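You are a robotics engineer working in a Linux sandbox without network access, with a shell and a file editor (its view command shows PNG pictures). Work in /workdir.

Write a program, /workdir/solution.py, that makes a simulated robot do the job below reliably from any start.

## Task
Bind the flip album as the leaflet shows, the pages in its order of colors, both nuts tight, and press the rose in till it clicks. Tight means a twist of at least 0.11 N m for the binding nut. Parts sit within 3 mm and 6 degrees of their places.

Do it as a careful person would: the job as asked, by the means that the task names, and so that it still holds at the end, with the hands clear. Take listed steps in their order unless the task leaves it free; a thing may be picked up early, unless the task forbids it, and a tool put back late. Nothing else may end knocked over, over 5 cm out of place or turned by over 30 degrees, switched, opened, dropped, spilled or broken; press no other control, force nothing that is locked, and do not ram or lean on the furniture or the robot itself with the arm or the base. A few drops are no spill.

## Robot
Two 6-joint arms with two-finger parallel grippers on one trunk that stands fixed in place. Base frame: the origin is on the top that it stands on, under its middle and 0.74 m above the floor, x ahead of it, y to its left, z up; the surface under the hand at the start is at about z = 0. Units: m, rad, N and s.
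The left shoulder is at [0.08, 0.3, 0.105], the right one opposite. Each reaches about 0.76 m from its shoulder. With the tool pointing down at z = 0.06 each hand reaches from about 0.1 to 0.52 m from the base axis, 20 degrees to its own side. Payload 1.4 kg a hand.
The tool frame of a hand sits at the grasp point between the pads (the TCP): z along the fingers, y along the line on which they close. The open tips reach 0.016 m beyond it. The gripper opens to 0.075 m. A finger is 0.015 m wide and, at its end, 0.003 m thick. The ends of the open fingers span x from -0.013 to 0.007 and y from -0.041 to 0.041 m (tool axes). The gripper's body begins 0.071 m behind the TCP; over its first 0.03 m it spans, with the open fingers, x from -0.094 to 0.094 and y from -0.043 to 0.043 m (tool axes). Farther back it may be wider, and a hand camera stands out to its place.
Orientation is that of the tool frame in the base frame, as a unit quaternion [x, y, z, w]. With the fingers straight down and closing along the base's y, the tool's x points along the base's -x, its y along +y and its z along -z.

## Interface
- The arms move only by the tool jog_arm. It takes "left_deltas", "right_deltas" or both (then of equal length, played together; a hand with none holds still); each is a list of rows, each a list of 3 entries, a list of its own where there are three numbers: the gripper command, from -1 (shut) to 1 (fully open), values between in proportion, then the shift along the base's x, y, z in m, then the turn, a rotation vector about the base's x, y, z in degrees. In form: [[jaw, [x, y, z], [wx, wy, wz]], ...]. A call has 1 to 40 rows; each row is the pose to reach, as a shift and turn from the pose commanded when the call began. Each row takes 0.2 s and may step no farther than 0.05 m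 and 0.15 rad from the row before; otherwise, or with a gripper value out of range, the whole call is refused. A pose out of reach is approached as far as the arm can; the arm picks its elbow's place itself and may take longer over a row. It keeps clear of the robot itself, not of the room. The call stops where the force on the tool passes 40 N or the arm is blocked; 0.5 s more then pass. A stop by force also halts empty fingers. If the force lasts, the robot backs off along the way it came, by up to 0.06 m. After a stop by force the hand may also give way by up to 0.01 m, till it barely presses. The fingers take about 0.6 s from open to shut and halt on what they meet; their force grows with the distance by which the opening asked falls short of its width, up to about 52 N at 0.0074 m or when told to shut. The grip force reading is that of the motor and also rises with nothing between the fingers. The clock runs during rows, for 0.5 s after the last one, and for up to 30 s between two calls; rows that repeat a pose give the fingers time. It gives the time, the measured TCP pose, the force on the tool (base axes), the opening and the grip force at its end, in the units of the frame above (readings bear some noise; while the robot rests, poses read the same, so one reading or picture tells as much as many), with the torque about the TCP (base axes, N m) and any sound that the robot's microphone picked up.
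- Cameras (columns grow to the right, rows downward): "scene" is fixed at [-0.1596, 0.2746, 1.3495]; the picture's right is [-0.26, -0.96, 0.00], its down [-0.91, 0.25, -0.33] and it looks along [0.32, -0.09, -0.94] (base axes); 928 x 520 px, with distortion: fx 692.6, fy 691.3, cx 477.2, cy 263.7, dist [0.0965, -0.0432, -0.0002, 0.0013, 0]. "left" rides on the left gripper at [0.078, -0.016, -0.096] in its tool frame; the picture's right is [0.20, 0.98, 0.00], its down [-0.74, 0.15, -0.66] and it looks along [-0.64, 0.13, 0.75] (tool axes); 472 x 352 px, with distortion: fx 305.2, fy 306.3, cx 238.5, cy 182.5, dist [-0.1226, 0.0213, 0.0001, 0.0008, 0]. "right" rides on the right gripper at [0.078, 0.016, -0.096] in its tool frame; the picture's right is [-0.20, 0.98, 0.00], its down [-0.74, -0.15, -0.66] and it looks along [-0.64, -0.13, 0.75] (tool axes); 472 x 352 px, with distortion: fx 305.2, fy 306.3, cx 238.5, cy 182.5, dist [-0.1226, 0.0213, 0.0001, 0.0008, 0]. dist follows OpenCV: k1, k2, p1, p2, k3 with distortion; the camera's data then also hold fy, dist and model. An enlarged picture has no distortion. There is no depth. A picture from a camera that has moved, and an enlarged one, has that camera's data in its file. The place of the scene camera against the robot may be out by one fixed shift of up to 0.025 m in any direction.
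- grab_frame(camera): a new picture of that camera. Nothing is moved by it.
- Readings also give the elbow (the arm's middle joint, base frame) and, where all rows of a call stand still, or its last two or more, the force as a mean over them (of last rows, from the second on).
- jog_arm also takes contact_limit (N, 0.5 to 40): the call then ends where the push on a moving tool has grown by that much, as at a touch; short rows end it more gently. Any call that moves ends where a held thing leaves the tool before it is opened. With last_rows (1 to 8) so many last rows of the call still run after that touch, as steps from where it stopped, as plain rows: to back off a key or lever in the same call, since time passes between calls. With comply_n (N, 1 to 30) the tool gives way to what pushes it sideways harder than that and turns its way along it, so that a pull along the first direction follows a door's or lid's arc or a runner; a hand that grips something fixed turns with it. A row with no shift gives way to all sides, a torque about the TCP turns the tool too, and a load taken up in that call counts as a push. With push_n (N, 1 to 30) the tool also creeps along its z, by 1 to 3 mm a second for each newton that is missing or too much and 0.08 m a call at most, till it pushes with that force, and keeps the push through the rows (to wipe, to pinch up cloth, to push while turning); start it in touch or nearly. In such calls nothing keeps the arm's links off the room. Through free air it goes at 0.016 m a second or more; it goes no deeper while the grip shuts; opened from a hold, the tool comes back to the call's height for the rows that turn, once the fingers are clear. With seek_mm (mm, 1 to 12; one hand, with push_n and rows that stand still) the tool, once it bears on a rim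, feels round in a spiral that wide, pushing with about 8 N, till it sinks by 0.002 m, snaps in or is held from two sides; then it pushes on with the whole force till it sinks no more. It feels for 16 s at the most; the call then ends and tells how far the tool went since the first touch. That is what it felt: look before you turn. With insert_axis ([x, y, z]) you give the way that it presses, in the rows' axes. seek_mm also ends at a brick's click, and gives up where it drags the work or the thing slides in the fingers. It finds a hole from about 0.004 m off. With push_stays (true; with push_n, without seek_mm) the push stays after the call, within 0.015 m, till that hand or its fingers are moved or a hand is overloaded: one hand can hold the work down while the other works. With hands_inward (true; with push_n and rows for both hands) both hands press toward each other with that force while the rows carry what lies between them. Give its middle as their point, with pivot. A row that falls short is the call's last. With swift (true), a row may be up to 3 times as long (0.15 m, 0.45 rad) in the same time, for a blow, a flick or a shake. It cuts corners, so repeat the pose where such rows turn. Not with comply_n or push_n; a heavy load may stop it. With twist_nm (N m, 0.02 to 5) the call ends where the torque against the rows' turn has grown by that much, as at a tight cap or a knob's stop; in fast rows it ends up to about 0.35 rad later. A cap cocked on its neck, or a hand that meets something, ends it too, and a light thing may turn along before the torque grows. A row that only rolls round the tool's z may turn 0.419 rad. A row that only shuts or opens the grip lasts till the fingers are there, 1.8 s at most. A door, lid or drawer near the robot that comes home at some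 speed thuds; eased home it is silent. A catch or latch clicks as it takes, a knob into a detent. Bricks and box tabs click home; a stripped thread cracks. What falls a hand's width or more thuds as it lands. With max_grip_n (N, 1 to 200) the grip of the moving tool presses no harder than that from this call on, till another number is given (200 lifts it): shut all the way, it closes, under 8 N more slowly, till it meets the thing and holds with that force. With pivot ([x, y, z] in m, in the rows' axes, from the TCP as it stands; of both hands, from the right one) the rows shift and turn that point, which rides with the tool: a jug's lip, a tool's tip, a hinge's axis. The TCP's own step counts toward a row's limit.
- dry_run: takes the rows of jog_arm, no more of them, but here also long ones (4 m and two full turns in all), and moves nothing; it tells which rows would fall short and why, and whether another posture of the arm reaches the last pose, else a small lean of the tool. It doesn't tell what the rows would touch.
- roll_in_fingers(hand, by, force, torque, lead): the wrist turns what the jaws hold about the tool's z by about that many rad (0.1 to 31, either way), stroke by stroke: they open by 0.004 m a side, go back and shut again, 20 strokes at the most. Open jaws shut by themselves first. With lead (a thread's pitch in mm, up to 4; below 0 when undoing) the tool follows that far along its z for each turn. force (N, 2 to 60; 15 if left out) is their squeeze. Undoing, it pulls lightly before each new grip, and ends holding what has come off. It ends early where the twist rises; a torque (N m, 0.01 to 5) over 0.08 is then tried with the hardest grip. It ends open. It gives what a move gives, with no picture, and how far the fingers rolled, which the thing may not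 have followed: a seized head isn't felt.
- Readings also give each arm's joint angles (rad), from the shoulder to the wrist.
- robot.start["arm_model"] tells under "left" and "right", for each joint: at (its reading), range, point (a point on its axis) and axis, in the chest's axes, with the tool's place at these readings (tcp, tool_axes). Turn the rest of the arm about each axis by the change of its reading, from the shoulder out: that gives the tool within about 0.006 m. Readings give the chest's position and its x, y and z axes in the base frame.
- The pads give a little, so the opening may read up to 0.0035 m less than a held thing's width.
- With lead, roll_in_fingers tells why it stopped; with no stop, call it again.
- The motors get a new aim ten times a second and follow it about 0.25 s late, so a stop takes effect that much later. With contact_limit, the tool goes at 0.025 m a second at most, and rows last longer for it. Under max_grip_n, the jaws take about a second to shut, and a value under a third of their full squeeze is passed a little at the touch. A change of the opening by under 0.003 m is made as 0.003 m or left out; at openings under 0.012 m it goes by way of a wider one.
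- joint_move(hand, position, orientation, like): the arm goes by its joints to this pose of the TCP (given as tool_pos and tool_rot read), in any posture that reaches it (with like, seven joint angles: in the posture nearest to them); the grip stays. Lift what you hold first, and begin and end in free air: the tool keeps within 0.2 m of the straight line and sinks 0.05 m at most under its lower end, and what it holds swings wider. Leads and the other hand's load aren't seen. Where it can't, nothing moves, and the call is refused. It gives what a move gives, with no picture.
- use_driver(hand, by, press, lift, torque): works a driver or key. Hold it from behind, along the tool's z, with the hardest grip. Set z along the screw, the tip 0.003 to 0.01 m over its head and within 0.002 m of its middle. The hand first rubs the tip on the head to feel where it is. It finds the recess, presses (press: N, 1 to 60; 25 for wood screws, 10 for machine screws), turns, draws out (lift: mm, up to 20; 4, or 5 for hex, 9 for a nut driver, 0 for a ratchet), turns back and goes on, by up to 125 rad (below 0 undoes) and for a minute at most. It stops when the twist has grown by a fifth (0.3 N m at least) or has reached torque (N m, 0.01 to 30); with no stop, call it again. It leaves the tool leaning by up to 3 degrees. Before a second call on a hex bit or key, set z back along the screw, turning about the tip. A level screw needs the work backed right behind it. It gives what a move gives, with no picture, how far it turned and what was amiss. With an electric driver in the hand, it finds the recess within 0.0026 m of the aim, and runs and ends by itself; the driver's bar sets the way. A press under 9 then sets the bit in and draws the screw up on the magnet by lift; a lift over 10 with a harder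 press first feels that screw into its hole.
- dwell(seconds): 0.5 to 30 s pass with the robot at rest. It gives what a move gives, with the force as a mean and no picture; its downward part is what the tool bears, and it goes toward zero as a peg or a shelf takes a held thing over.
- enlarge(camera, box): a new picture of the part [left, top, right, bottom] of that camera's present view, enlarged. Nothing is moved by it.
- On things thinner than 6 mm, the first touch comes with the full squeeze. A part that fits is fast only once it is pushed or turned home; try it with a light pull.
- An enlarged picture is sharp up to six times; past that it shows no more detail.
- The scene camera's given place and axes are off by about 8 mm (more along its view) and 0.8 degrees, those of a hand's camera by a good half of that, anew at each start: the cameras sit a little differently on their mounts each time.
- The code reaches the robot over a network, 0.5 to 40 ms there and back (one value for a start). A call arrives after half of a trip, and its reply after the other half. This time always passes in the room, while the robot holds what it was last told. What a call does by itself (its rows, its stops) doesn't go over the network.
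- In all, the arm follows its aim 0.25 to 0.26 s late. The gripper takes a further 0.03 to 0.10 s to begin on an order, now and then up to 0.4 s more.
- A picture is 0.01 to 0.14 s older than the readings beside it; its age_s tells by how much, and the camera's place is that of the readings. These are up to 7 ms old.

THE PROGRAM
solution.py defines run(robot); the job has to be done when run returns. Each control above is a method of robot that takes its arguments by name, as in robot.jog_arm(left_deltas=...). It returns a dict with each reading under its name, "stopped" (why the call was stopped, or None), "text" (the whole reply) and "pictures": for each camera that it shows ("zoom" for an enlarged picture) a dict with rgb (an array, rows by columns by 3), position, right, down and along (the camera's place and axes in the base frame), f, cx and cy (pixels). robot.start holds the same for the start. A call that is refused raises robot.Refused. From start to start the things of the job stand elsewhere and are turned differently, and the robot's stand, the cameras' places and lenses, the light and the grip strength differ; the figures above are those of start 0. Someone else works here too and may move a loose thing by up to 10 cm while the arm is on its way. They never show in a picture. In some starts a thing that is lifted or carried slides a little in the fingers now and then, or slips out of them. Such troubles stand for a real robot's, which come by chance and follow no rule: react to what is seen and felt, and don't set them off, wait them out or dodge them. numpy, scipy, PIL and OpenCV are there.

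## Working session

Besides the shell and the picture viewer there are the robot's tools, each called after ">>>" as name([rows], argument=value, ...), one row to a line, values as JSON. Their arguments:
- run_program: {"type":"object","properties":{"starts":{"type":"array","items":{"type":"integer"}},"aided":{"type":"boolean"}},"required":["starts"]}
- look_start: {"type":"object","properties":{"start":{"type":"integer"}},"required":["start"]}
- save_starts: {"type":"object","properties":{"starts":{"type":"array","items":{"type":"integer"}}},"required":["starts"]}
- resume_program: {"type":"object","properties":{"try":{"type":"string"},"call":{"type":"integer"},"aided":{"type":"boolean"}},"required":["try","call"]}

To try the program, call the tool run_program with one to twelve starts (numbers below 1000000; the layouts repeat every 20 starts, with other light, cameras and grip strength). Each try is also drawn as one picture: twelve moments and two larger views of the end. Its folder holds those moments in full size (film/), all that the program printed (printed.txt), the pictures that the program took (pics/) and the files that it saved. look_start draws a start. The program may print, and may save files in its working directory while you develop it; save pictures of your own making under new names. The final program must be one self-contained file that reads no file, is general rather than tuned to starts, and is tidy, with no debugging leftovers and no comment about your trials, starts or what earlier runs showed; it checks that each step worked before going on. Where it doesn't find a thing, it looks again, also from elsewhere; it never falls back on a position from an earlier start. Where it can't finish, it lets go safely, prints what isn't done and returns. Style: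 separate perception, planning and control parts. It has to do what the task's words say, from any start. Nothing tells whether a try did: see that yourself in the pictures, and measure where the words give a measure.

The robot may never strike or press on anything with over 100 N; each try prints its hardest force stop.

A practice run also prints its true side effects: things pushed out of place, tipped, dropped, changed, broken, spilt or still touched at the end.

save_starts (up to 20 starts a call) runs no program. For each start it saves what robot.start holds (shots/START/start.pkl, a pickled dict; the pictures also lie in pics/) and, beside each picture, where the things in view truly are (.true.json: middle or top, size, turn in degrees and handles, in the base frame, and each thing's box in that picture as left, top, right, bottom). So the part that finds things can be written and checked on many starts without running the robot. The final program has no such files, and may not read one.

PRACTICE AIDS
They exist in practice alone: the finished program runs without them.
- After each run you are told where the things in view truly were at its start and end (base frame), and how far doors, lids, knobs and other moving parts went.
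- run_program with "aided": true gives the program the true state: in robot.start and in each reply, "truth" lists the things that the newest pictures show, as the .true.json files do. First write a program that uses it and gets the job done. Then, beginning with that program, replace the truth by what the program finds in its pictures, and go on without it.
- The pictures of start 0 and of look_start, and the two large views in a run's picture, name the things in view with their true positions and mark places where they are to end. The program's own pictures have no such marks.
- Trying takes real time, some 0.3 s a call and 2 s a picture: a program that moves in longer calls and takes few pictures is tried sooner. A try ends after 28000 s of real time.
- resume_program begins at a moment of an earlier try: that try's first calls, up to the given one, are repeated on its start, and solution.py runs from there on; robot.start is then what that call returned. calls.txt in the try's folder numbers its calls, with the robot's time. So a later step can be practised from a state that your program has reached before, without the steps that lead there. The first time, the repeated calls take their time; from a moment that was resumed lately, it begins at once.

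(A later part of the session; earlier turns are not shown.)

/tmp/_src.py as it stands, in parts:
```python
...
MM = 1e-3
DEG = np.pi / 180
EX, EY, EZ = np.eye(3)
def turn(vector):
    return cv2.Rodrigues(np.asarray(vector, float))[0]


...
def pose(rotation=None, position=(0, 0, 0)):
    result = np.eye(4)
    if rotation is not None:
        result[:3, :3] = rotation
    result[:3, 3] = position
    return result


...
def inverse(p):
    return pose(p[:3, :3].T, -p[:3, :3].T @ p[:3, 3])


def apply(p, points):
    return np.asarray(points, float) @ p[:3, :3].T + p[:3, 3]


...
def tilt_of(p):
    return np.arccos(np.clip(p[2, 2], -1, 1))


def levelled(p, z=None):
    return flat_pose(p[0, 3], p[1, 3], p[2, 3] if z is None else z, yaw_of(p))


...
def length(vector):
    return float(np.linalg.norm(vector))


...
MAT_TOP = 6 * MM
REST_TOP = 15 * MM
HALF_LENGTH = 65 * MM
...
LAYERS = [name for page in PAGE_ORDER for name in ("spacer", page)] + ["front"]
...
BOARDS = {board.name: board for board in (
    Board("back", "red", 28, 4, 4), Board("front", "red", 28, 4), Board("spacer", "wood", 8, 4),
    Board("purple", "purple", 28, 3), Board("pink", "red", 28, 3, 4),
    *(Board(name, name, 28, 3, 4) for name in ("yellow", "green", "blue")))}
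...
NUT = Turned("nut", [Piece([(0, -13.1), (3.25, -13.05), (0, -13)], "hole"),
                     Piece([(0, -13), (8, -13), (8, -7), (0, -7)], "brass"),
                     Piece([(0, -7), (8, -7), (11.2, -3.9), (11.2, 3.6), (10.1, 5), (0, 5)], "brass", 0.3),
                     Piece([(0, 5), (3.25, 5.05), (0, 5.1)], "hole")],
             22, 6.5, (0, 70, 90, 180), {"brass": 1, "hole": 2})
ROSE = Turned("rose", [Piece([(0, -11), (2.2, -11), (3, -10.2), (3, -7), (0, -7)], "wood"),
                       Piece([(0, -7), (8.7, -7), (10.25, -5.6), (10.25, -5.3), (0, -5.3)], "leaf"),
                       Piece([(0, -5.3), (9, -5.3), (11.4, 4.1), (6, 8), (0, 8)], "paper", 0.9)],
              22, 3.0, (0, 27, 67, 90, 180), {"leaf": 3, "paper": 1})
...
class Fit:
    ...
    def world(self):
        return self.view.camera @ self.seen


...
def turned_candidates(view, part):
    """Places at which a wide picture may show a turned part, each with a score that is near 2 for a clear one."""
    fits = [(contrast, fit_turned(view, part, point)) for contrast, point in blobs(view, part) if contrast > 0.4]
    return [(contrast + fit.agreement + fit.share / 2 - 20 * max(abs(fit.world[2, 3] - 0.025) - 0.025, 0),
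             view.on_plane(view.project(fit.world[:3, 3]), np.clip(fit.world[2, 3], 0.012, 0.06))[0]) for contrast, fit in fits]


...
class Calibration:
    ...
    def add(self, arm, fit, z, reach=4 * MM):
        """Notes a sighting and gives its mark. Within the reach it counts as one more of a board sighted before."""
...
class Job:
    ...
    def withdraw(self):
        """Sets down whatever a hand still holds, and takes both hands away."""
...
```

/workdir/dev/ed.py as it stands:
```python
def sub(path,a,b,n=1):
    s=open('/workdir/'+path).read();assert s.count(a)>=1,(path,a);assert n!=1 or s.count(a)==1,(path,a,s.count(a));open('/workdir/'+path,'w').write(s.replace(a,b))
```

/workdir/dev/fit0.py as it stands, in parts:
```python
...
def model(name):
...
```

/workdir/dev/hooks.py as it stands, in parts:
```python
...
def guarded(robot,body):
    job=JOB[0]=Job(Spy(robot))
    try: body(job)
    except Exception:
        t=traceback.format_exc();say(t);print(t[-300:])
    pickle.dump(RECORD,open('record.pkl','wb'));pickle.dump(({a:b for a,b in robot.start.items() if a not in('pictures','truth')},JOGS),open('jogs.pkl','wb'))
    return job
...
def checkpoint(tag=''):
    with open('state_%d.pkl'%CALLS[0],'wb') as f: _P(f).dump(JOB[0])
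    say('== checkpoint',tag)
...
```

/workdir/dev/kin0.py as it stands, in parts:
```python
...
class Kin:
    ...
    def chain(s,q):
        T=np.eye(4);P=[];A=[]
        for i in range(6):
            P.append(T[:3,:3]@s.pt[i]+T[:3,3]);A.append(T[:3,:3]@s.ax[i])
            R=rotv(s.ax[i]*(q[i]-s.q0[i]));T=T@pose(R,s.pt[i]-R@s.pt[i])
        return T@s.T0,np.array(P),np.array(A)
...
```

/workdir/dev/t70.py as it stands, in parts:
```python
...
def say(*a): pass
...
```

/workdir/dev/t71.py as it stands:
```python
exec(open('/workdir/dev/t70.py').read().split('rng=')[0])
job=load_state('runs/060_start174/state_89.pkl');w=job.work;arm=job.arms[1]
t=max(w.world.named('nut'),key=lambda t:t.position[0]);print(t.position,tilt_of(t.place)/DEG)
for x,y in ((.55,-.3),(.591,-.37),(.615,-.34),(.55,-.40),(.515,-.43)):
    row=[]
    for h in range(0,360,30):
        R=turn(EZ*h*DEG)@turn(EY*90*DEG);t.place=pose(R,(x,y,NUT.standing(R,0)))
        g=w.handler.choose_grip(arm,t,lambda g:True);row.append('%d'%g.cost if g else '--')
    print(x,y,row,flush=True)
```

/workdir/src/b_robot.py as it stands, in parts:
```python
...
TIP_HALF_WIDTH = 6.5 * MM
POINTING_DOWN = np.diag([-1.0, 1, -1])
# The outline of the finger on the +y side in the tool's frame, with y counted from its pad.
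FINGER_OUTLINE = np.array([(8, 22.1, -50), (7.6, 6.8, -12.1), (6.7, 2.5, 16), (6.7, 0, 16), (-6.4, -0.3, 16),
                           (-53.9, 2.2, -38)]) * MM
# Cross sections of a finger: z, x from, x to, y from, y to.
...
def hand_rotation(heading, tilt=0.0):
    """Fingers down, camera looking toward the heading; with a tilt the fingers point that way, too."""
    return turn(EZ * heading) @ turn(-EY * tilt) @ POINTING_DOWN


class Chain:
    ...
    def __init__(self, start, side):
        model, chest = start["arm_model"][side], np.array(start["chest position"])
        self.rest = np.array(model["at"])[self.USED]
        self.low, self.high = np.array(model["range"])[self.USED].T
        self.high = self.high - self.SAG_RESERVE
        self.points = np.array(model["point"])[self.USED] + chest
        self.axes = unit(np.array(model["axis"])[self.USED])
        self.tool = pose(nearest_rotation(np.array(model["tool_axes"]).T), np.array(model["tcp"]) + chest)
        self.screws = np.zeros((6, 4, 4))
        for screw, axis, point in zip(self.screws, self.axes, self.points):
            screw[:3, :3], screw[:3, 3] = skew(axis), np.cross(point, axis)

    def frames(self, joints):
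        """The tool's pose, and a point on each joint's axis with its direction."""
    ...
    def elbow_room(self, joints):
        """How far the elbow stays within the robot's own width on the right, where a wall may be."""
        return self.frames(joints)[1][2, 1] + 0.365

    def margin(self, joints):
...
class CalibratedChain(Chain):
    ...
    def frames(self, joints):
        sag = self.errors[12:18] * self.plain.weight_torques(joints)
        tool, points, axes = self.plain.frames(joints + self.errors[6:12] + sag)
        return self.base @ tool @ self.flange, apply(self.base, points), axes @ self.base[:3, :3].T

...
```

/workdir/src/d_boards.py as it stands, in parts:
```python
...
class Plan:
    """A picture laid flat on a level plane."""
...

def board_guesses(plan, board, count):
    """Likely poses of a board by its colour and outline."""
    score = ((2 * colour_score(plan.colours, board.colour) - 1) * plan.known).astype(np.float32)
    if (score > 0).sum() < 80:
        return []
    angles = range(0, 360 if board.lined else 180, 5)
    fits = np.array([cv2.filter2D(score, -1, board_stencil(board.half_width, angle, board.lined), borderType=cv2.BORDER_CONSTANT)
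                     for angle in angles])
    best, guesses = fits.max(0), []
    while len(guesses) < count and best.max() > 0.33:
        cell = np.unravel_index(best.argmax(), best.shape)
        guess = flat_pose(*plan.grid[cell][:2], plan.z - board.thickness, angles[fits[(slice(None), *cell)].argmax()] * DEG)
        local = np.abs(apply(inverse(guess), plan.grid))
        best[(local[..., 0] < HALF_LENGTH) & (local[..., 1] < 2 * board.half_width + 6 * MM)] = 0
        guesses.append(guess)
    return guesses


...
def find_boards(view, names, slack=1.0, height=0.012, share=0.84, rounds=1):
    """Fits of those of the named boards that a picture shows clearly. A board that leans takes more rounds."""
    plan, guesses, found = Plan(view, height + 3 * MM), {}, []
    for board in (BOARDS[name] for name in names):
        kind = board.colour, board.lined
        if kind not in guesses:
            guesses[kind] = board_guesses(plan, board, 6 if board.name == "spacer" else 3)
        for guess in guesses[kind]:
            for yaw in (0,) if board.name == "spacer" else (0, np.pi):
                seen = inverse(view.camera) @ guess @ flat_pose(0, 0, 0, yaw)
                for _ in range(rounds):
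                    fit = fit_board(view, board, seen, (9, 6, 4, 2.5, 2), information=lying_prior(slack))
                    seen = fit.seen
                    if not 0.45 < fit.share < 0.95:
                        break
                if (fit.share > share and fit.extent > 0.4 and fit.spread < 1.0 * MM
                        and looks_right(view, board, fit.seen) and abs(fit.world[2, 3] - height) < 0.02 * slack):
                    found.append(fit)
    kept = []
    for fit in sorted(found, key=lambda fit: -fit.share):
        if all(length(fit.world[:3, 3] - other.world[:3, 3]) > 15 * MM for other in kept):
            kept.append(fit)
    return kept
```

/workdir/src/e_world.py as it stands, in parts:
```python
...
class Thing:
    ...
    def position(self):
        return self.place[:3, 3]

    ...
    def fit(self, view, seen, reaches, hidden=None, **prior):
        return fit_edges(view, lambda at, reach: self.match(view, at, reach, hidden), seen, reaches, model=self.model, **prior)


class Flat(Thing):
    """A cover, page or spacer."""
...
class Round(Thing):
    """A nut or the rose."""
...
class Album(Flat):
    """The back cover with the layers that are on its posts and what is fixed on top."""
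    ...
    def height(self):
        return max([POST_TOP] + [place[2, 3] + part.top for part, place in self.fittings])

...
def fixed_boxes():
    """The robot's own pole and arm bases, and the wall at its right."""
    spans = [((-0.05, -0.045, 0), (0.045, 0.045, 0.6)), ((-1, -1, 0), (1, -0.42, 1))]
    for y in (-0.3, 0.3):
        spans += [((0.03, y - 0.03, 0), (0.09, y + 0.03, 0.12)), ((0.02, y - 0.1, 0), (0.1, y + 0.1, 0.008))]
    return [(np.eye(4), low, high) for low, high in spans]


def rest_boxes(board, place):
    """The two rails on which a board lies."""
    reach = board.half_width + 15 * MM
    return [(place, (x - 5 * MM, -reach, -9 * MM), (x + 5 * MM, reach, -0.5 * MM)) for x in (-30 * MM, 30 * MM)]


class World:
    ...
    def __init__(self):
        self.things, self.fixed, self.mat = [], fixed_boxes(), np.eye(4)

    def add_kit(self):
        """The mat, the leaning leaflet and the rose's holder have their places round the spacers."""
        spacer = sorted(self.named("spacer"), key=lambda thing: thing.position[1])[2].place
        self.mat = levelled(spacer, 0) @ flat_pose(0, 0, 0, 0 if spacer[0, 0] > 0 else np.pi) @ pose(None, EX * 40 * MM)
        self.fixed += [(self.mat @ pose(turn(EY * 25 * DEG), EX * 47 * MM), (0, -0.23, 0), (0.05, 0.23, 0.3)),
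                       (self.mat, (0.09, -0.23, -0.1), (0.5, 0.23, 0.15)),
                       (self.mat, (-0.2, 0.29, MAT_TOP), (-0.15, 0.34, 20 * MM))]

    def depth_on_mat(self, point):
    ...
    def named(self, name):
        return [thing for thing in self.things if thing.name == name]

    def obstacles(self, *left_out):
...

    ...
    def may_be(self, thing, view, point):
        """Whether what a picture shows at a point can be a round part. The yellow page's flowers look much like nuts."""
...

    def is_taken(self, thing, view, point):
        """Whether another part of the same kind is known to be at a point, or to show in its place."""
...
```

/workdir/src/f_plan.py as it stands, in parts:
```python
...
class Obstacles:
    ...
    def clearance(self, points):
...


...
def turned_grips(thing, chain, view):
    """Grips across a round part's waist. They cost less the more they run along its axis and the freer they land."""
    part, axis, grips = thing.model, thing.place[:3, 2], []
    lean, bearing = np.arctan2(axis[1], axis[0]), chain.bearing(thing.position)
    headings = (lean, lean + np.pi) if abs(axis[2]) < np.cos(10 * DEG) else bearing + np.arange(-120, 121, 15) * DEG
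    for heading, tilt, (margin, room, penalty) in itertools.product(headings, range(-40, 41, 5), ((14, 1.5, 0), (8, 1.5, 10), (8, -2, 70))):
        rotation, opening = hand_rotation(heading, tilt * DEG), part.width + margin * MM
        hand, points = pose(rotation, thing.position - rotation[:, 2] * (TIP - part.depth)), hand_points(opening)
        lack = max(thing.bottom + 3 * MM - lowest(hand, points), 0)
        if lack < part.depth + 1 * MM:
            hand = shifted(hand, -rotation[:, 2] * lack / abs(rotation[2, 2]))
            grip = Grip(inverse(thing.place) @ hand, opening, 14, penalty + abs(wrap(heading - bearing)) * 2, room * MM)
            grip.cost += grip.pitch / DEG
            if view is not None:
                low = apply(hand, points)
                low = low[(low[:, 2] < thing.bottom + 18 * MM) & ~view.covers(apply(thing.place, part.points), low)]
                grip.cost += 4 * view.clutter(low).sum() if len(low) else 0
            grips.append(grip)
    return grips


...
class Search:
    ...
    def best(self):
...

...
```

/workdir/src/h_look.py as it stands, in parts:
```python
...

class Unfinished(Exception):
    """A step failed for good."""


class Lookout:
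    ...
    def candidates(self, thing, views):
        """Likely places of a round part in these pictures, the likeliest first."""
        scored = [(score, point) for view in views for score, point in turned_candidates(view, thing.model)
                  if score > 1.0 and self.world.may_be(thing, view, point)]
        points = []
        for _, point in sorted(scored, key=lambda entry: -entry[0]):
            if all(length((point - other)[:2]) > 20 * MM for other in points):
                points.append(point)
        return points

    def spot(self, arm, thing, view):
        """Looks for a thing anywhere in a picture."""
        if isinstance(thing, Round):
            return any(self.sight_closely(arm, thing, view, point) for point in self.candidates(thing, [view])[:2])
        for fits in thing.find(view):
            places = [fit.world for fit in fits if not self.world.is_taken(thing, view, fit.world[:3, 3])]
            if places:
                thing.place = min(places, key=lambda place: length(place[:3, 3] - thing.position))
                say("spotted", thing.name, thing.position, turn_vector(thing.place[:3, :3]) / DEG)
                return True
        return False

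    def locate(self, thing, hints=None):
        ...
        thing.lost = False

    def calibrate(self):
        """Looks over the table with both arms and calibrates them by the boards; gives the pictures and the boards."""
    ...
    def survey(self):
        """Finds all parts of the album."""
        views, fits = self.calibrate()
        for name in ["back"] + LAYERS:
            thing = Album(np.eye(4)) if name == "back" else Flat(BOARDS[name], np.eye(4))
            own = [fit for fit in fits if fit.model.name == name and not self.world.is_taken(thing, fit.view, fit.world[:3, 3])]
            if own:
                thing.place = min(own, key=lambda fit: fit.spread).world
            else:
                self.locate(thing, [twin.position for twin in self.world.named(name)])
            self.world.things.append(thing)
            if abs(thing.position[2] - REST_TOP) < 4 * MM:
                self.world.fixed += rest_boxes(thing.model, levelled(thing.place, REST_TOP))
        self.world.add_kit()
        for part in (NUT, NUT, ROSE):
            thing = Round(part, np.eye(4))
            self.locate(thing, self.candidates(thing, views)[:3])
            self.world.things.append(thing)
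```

View /workdir/v/a.png

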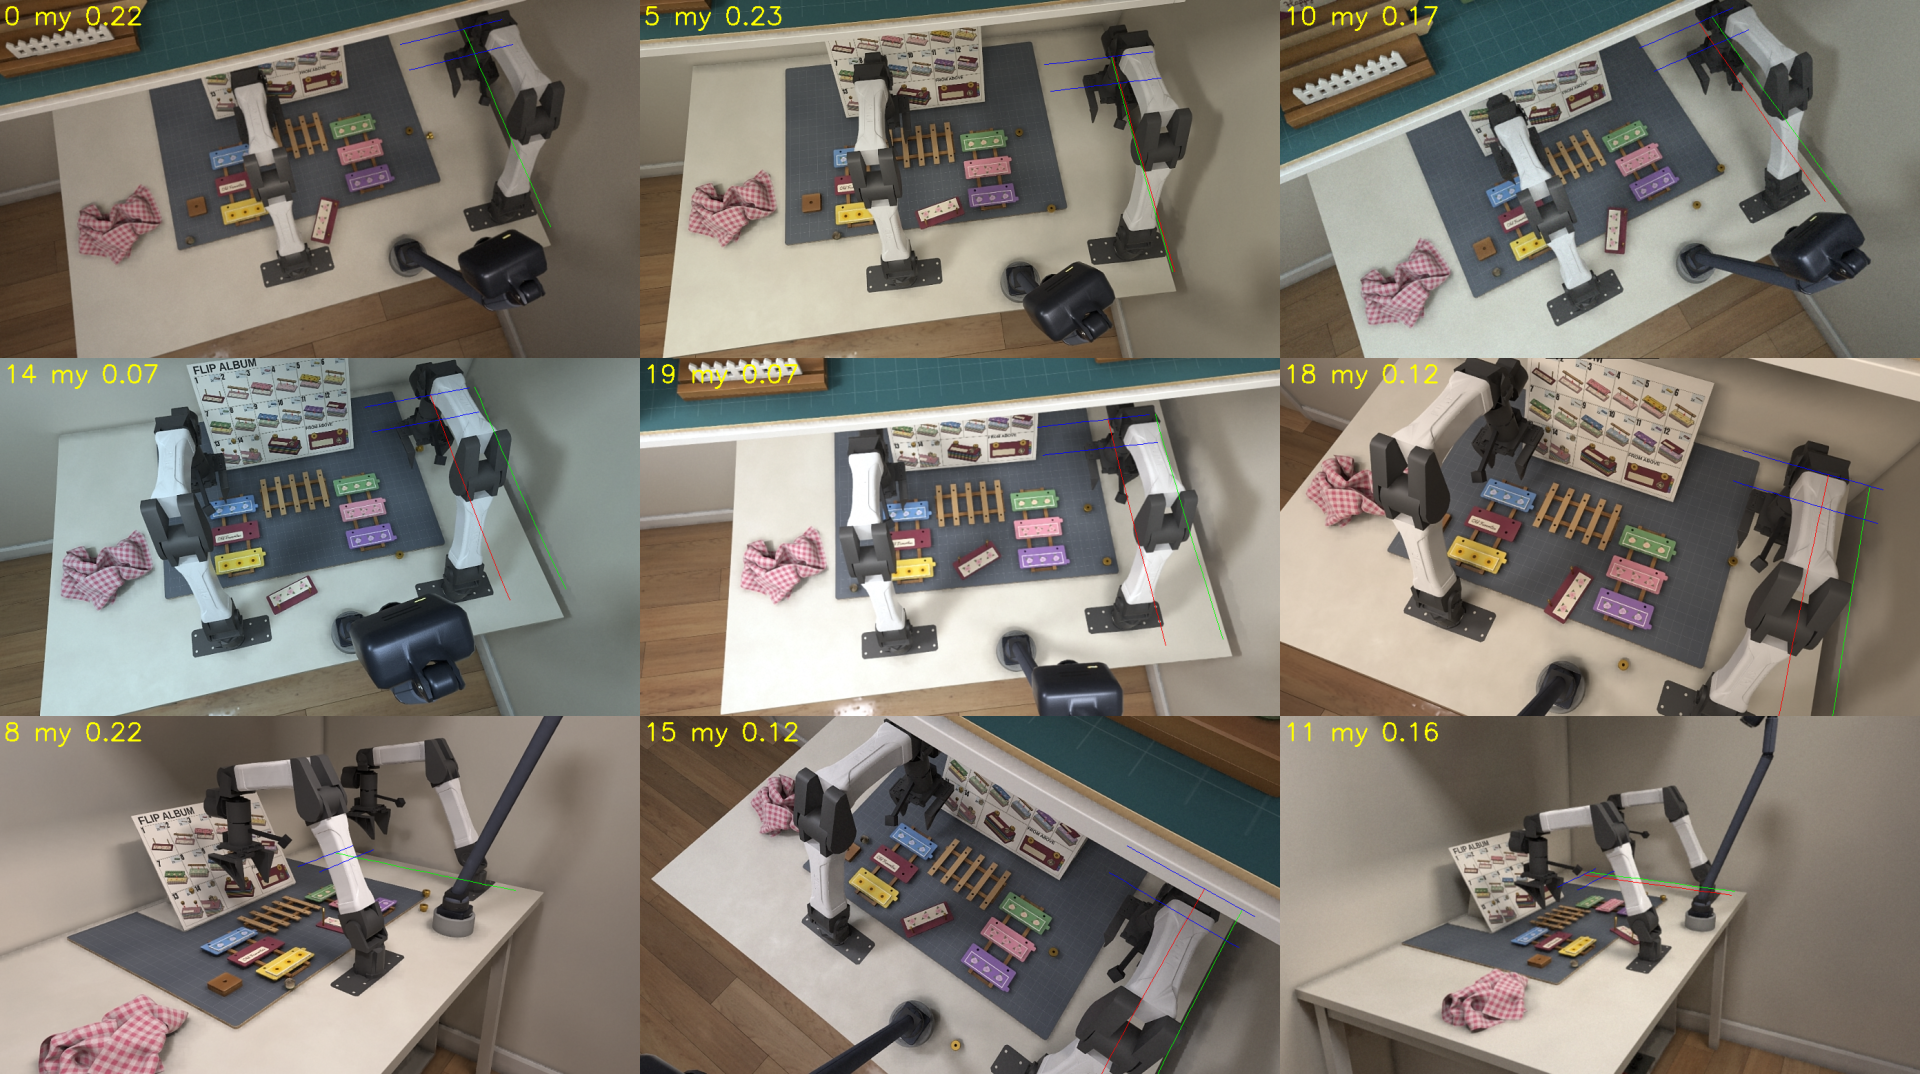

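```bash
cd /workdir && python3 - <<'E'
exec(open('/workdir/dev/ed.py').read())
# wall
sub('src/b_robot.py','''        self.high = self.high - self.SAG_RESERVE
''','''        self.high, self.wall = self.high - self.SAG_RESERVE, NEAREST_WALL
''')
sub('src/b_robot.py','''        """How far the elbow stays within the robot's own width on the right, where a wall may be."""
        return self.frames(joints)[1][2, 1] + 0.365
''','''        """How far the elbow stays from the wall on the right."""
        return self.frames(joints)[1][2, 1] - 55 * MM - self.wall
''')
sub('src/b_robot.py','''POINTING_DOWN = np.diag([-1.0, 1, -1])
''','''POINTING_DOWN = np.diag([-1.0, 1, -1])
# Till the wall on the right is known, it is taken to stand at this y, just beside the robot.
NEAREST_WALL = -0.42
''')
sub('src/e_world.py','''    """The robot's own pole and arm bases, and the wall at its right."""
    spans = [((-0.05, -0.045, 0), (0.045, 0.045, 0.6)), ((-1, -1, 0), (1, -0.42, 1))]
''','''    """The robot's own pole and arm bases."""
    spans = [((-0.05, -0.045, 0), (0.045, 0.045, 0.6))]
''')
sub('src/e_world.py','''        self.things, self.fixed, self.mat = [], fixed_boxes(), np.eye(4)

    def add_kit(self):
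        """The mat, the leaning leaflet and the rose's holder have their places round the spacers."""
''','''        self.things, self.furniture, self.mat, self.wall = [], fixed_boxes(), np.eye(4), NEAREST_WALL

    @property
    def fixed(self):
        return self.furniture + [(np.eye(4), (-1, -1, 0), (1, self.wall, 1))]

    def add_kit(self):
        """The mat, the leaning leaflet, the rose's holder and the wall have their places round the spacers."""
''')
sub('src/e_world.py','''        self.fixed += [(self.mat @ pose(turn(EY * 25 * DEG), EX * 47 * MM), (0, -0.23, 0), (0.05, 0.23, 0.3)),
                       (self.mat, (0.09, -0.23, -0.1), (0.5, 0.23, 0.15)),
                       (self.mat, (-0.2, 0.29, MAT_TOP), (-0.15, 0.34, 20 * MM))]
''','''        self.furniture += [(self.mat @ pose(turn(EY * 25 * DEG), EX * 47 * MM), (0, -0.23, 0), (0.05, 0.23, 0.3)),
                           (self.mat, (0.09, -0.23, -0.1), (0.5, 0.23, 0.15)),
                           (self.mat, (-0.2, 0.29, MAT_TOP), (-0.15, 0.34, 20 * MM))]
        self.wall = min(self.mat[1, 3] - 0.62, NEAREST_WALL)
''')
sub('src/h_look.py','''        views, fits = self.calibrate()
        for name in ["back"] + LAYERS:
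            thing = Album(np.eye(4)) if name == "back" else Flat(BOARDS[name], np.eye(4))
            own = [fit for fit in fits if fit.model.name == name and not self.world.is_taken(thing, fit.view, fit.world[:3, 3])]
            if own:
                thing.place = min(own, key=lambda fit: fit.spread).world
            else:
                self.locate(thing, [twin.position for twin in self.world.named(name)])
            self.world.things.append(thing)
            if abs(thing.position[2] - REST_TOP) < 4 * MM:
                self.world.fixed += rest_boxes(thing.model, levelled(thing.place, REST_TOP))
        self.world.add_kit()
        for part in (NUT, NUT, ROSE):
            thing = Round(part, np.eye(4))
            self.locate(thing, self.candidates(thing, views)[:3])
            self.world.things.append(thing)
''','''        (views, fits), missing = self.calibrate(), []
        for thing in [Flat(BOARDS[name], np.eye(4)) for name in LAYERS] + [Album(np.eye(4))]:
            own = [fit for fit in fits if fit.model is thing.model and not self.world.is_taken(thing, fit.view, fit.world[:3, 3])]
            if own:
                thing.place = min(own, key=lambda fit: fit.spread).world
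                self.world.add(thing)
            else:
                missing.append(thing)
        for thing in missing:
            self.locate(thing, self.glimpses(thing, views)[:3] + [twin.position for twin in self.world.named(thing.name)])
            self.world.add(thing)
        self.world.add_kit()
        for arm in self.arms:
            arm.chain.wall = self.world.wall
        for thing in (Round(part, np.eye(4)) for part in (NUT, NUT, ROSE)):
            self.locate(thing, self.candidates(thing, views)[:3])
            self.world.add(thing)
''')
sub('src/h_look.py','''    def spot(self, arm, thing, view):''','''    def glimpses(self, thing, views):
        """Places, apart from known things, where these pictures show some of a board; the likeliest first."""
        known = self.world.obstacles()
        scored = [(score, guess[:3, 3]) for view in views for score, guess in board_guesses(Plan(view, 12 * MM), thing.model, 3, 0.12)
                  if known.clearance(guess[None, :3, 3]) > 10 * MM]
        say("glimpses", thing.name, *[x for e in sorted(scored, key=lambda e: -e[0])[:8] for x in e])
        return best_apart(scored, 45 * MM)

    def spot(self, arm, thing, view):''')
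sub('src/h_look.py','''        scored = [(score, point) for view in views for score, point in turned_candidates(view, thing.model)
                  if score > 1.0 and self.world.may_be(thing, view, point)]
        points = []
        for _, point in sorted(scored, key=lambda entry: -entry[0]):
            if all(length((point - other)[:2]) > 20 * MM for other in points):
                points.append(point)
        return points
''','''        return best_apart([(score, point) for view in views for score, point in turned_candidates(view, thing.model)
                           if score > 1.0 and self.world.may_be(thing, view, point)], 20 * MM)
''')
sub('src/h_look.py','''class Unfinished(Exception):''','''def best_apart(scored, gap):
    """The points of these pairs of score and point, the best first, without those within a gap of a better one."""
    points = []
    for _, point in sorted(scored, key=lambda entry: -entry[0]):
        if all(length((point - other)[:2]) > gap for other in points):
            points.append(point)
    return points


class Unfinished(Exception):''')
sub('src/e_world.py','''    def add_kit(self):''','''    def add(self, thing):
        """Takes up a thing, and the rails under it if it is a board that lies at their height."""
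        self.things.append(thing)
        if isinstance(thing, Flat) and abs(thing.position[2] - REST_TOP) < 4 * MM:
            self.furniture += rest_boxes(thing.model, levelled(thing.place, REST_TOP))

    def add_kit(self):''')
sub('src/d_boards.py','''def board_guesses(plan, board, count):
    """Likely poses of a board by its colour and outline."""''','''def board_guesses(plan, board, count, least=0.33):
    """Likely poses of a board by its colour and outline, each with a score."""''')
sub('src/d_boards.py','''best.max() > 0.33:''','''best.max() > least:''')
sub('src/d_boards.py','''        local = np.abs(apply(inverse(guess), plan.grid))
        best[(local[..., 0] < HALF_LENGTH) & (local[..., 1] < 2 * board.half_width + 6 * MM)] = 0
        guesses.append(guess)
''','''        guesses.append((best[cell], guess))
        local = np.abs(apply(inverse(guess), plan.grid))
        best[(local[..., 0] < HALF_LENGTH) & (local[..., 1] < 2 * board.half_width + 6 * MM)] = 0
''')
sub('src/d_boards.py','''        for guess in guesses[kind]:''','''        for _, guess in guesses[kind]:''')
# banked grips
sub('src/f_plan.py','''    """Grips across a round part's waist. They cost less the more they run along its axis and the freer they land."""
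    part, axis, grips = thing.model, thing.place[:3, 2], []
    lean, bearing = np.arctan2(axis[1], axis[0]), chain.bearing(thing.position)
    headings = (lean, lean + np.pi) if abs(axis[2]) < np.cos(10 * DEG) else bearing + np.arange(-120, 121, 15) * DEG
    for heading, tilt, (margin, room, penalty) in itertools.product(headings, range(-40, 41, 5), ((14, 1.5, 0), (8, 1.5, 10), (8, -2, 70))):
        rotation, opening = hand_rotation(heading, tilt * DEG), part.width + margin * MM
''','''    """Grips across a round part's waist. They cost less the more they run along its axis and the freer they land.

    To reach farther, the hand may bank round the axis of a part that lies or leans.
    """
    part, axis, grips = thing.model, thing.place[:3, 2], []
    lean, bearing = np.arctan2(axis[1], axis[0]), chain.bearing(thing.position)
    if abs(axis[2]) < np.cos(10 * DEG):
        attitudes = itertools.product((lean, lean + np.pi), range(-40, 41, 5), (0, 8, -8, 16, -16, 24, -24))
    else:
        attitudes = itertools.product(bearing + np.arange(-120, 121, 15) * DEG, range(-40, 41, 5), (0,))
    for (heading, tilt, bank), (margin, room, penalty) in itertools.product(attitudes, ((14, 1.5, 0), (8, 1.5, 10), (8, -2, 70))):
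        rotation, opening = turn(axis * bank * DEG) @ hand_rotation(heading, tilt * DEG), part.width + margin * MM
''')
sub('src/f_plan.py','''            grip.cost += grip.pitch / DEG
''','''            grip.cost += grip.pitch / DEG + 10 * abs(bank)
''')
E
grep -n "\.fixed\|board_guesses" src/*.py
cat > dev/m3.py <<'E'
def body(job):
    try:
        job.lookout.survey();checkpoint('surveyed');print('SURVEYED')
        for t in job.lookout.world.things: say('thing',t.name,t.position,tilt_of(t.place)/DEG)
    finally: job.withdraw()
def run(robot):
    guarded(robot,body)
E
cat >> dev/load.py <<'E'
_load_state=load_state
def load_state(path):
    class Old: pass
    prop=World.fixed;del World.fixed
    try: job=_load_state(path)
    finally: World.fixed=prop
    W=job.lookout.world
    if 'fixed' in W.__dict__:
        W.furniture=[b for b in W.__dict__.pop('fixed') if b[2][1]!=-0.42];W.wall=min(W.mat[1,3]-.62,NEAREST_WALL)
        for a in job.arms: a.chain.wall=a.chain.plain.wall=W.wall
    return job
E
sed -i 's/print(x,y,row/print(x,y,row/' dev/t71.py; time python3 dev/t71.py; dev/build.sh dev/m3.py
```

```text
src/d_boards.py:87:def board_guesses(plan, board, count, least=0.33):
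src/d_boards.py:126:            guesses[kind] = board_guesses(plan, board, 6 if board.name == "spacer" else 3)
src/e_world.py:186:        return Obstacles([box for box in self.fixed if box[2][2] > 0.1]).clearance(point[None]) > 5 * MM
src/e_world.py:192:        return Obstacles(self.fixed + [box for thing in self.things if thing not in left_out for box in thing.boxes()])
src/h_look.py:128:        scored = [(score, guess[:3, 3]) for view in views for score, guess in board_guesses(Plan(view, 12 * MM), thing.model, 3, 0.12)
[ 0.5  -0.36  0.01] 89.3374486353228
0.55 -0.3 ['100', '101', '102', '78', '52', '51', '50', '51', '52', '78', '89', '101']
0.591 -0.37 ['110', '111', '108', '132', '51', '50', '50', '51', '52', '163', '116', '110']
0.615 -0.34 ['115', '116', '114', '217', '51', '50', '50', '51', '52', '223', '109', '115']
0.55 -0.4 ['100', '101', '88', '52', '51', '50', '50', '51', '57', '93', '101', '100']
0.515 -0.43 ['95', '96', '78', '52', '51', '50', '50', '51', '78', '83', '96', '95']
2786 solution.py
real	0m22.286s
user	0m22.273s
sys	0m0.067s
```

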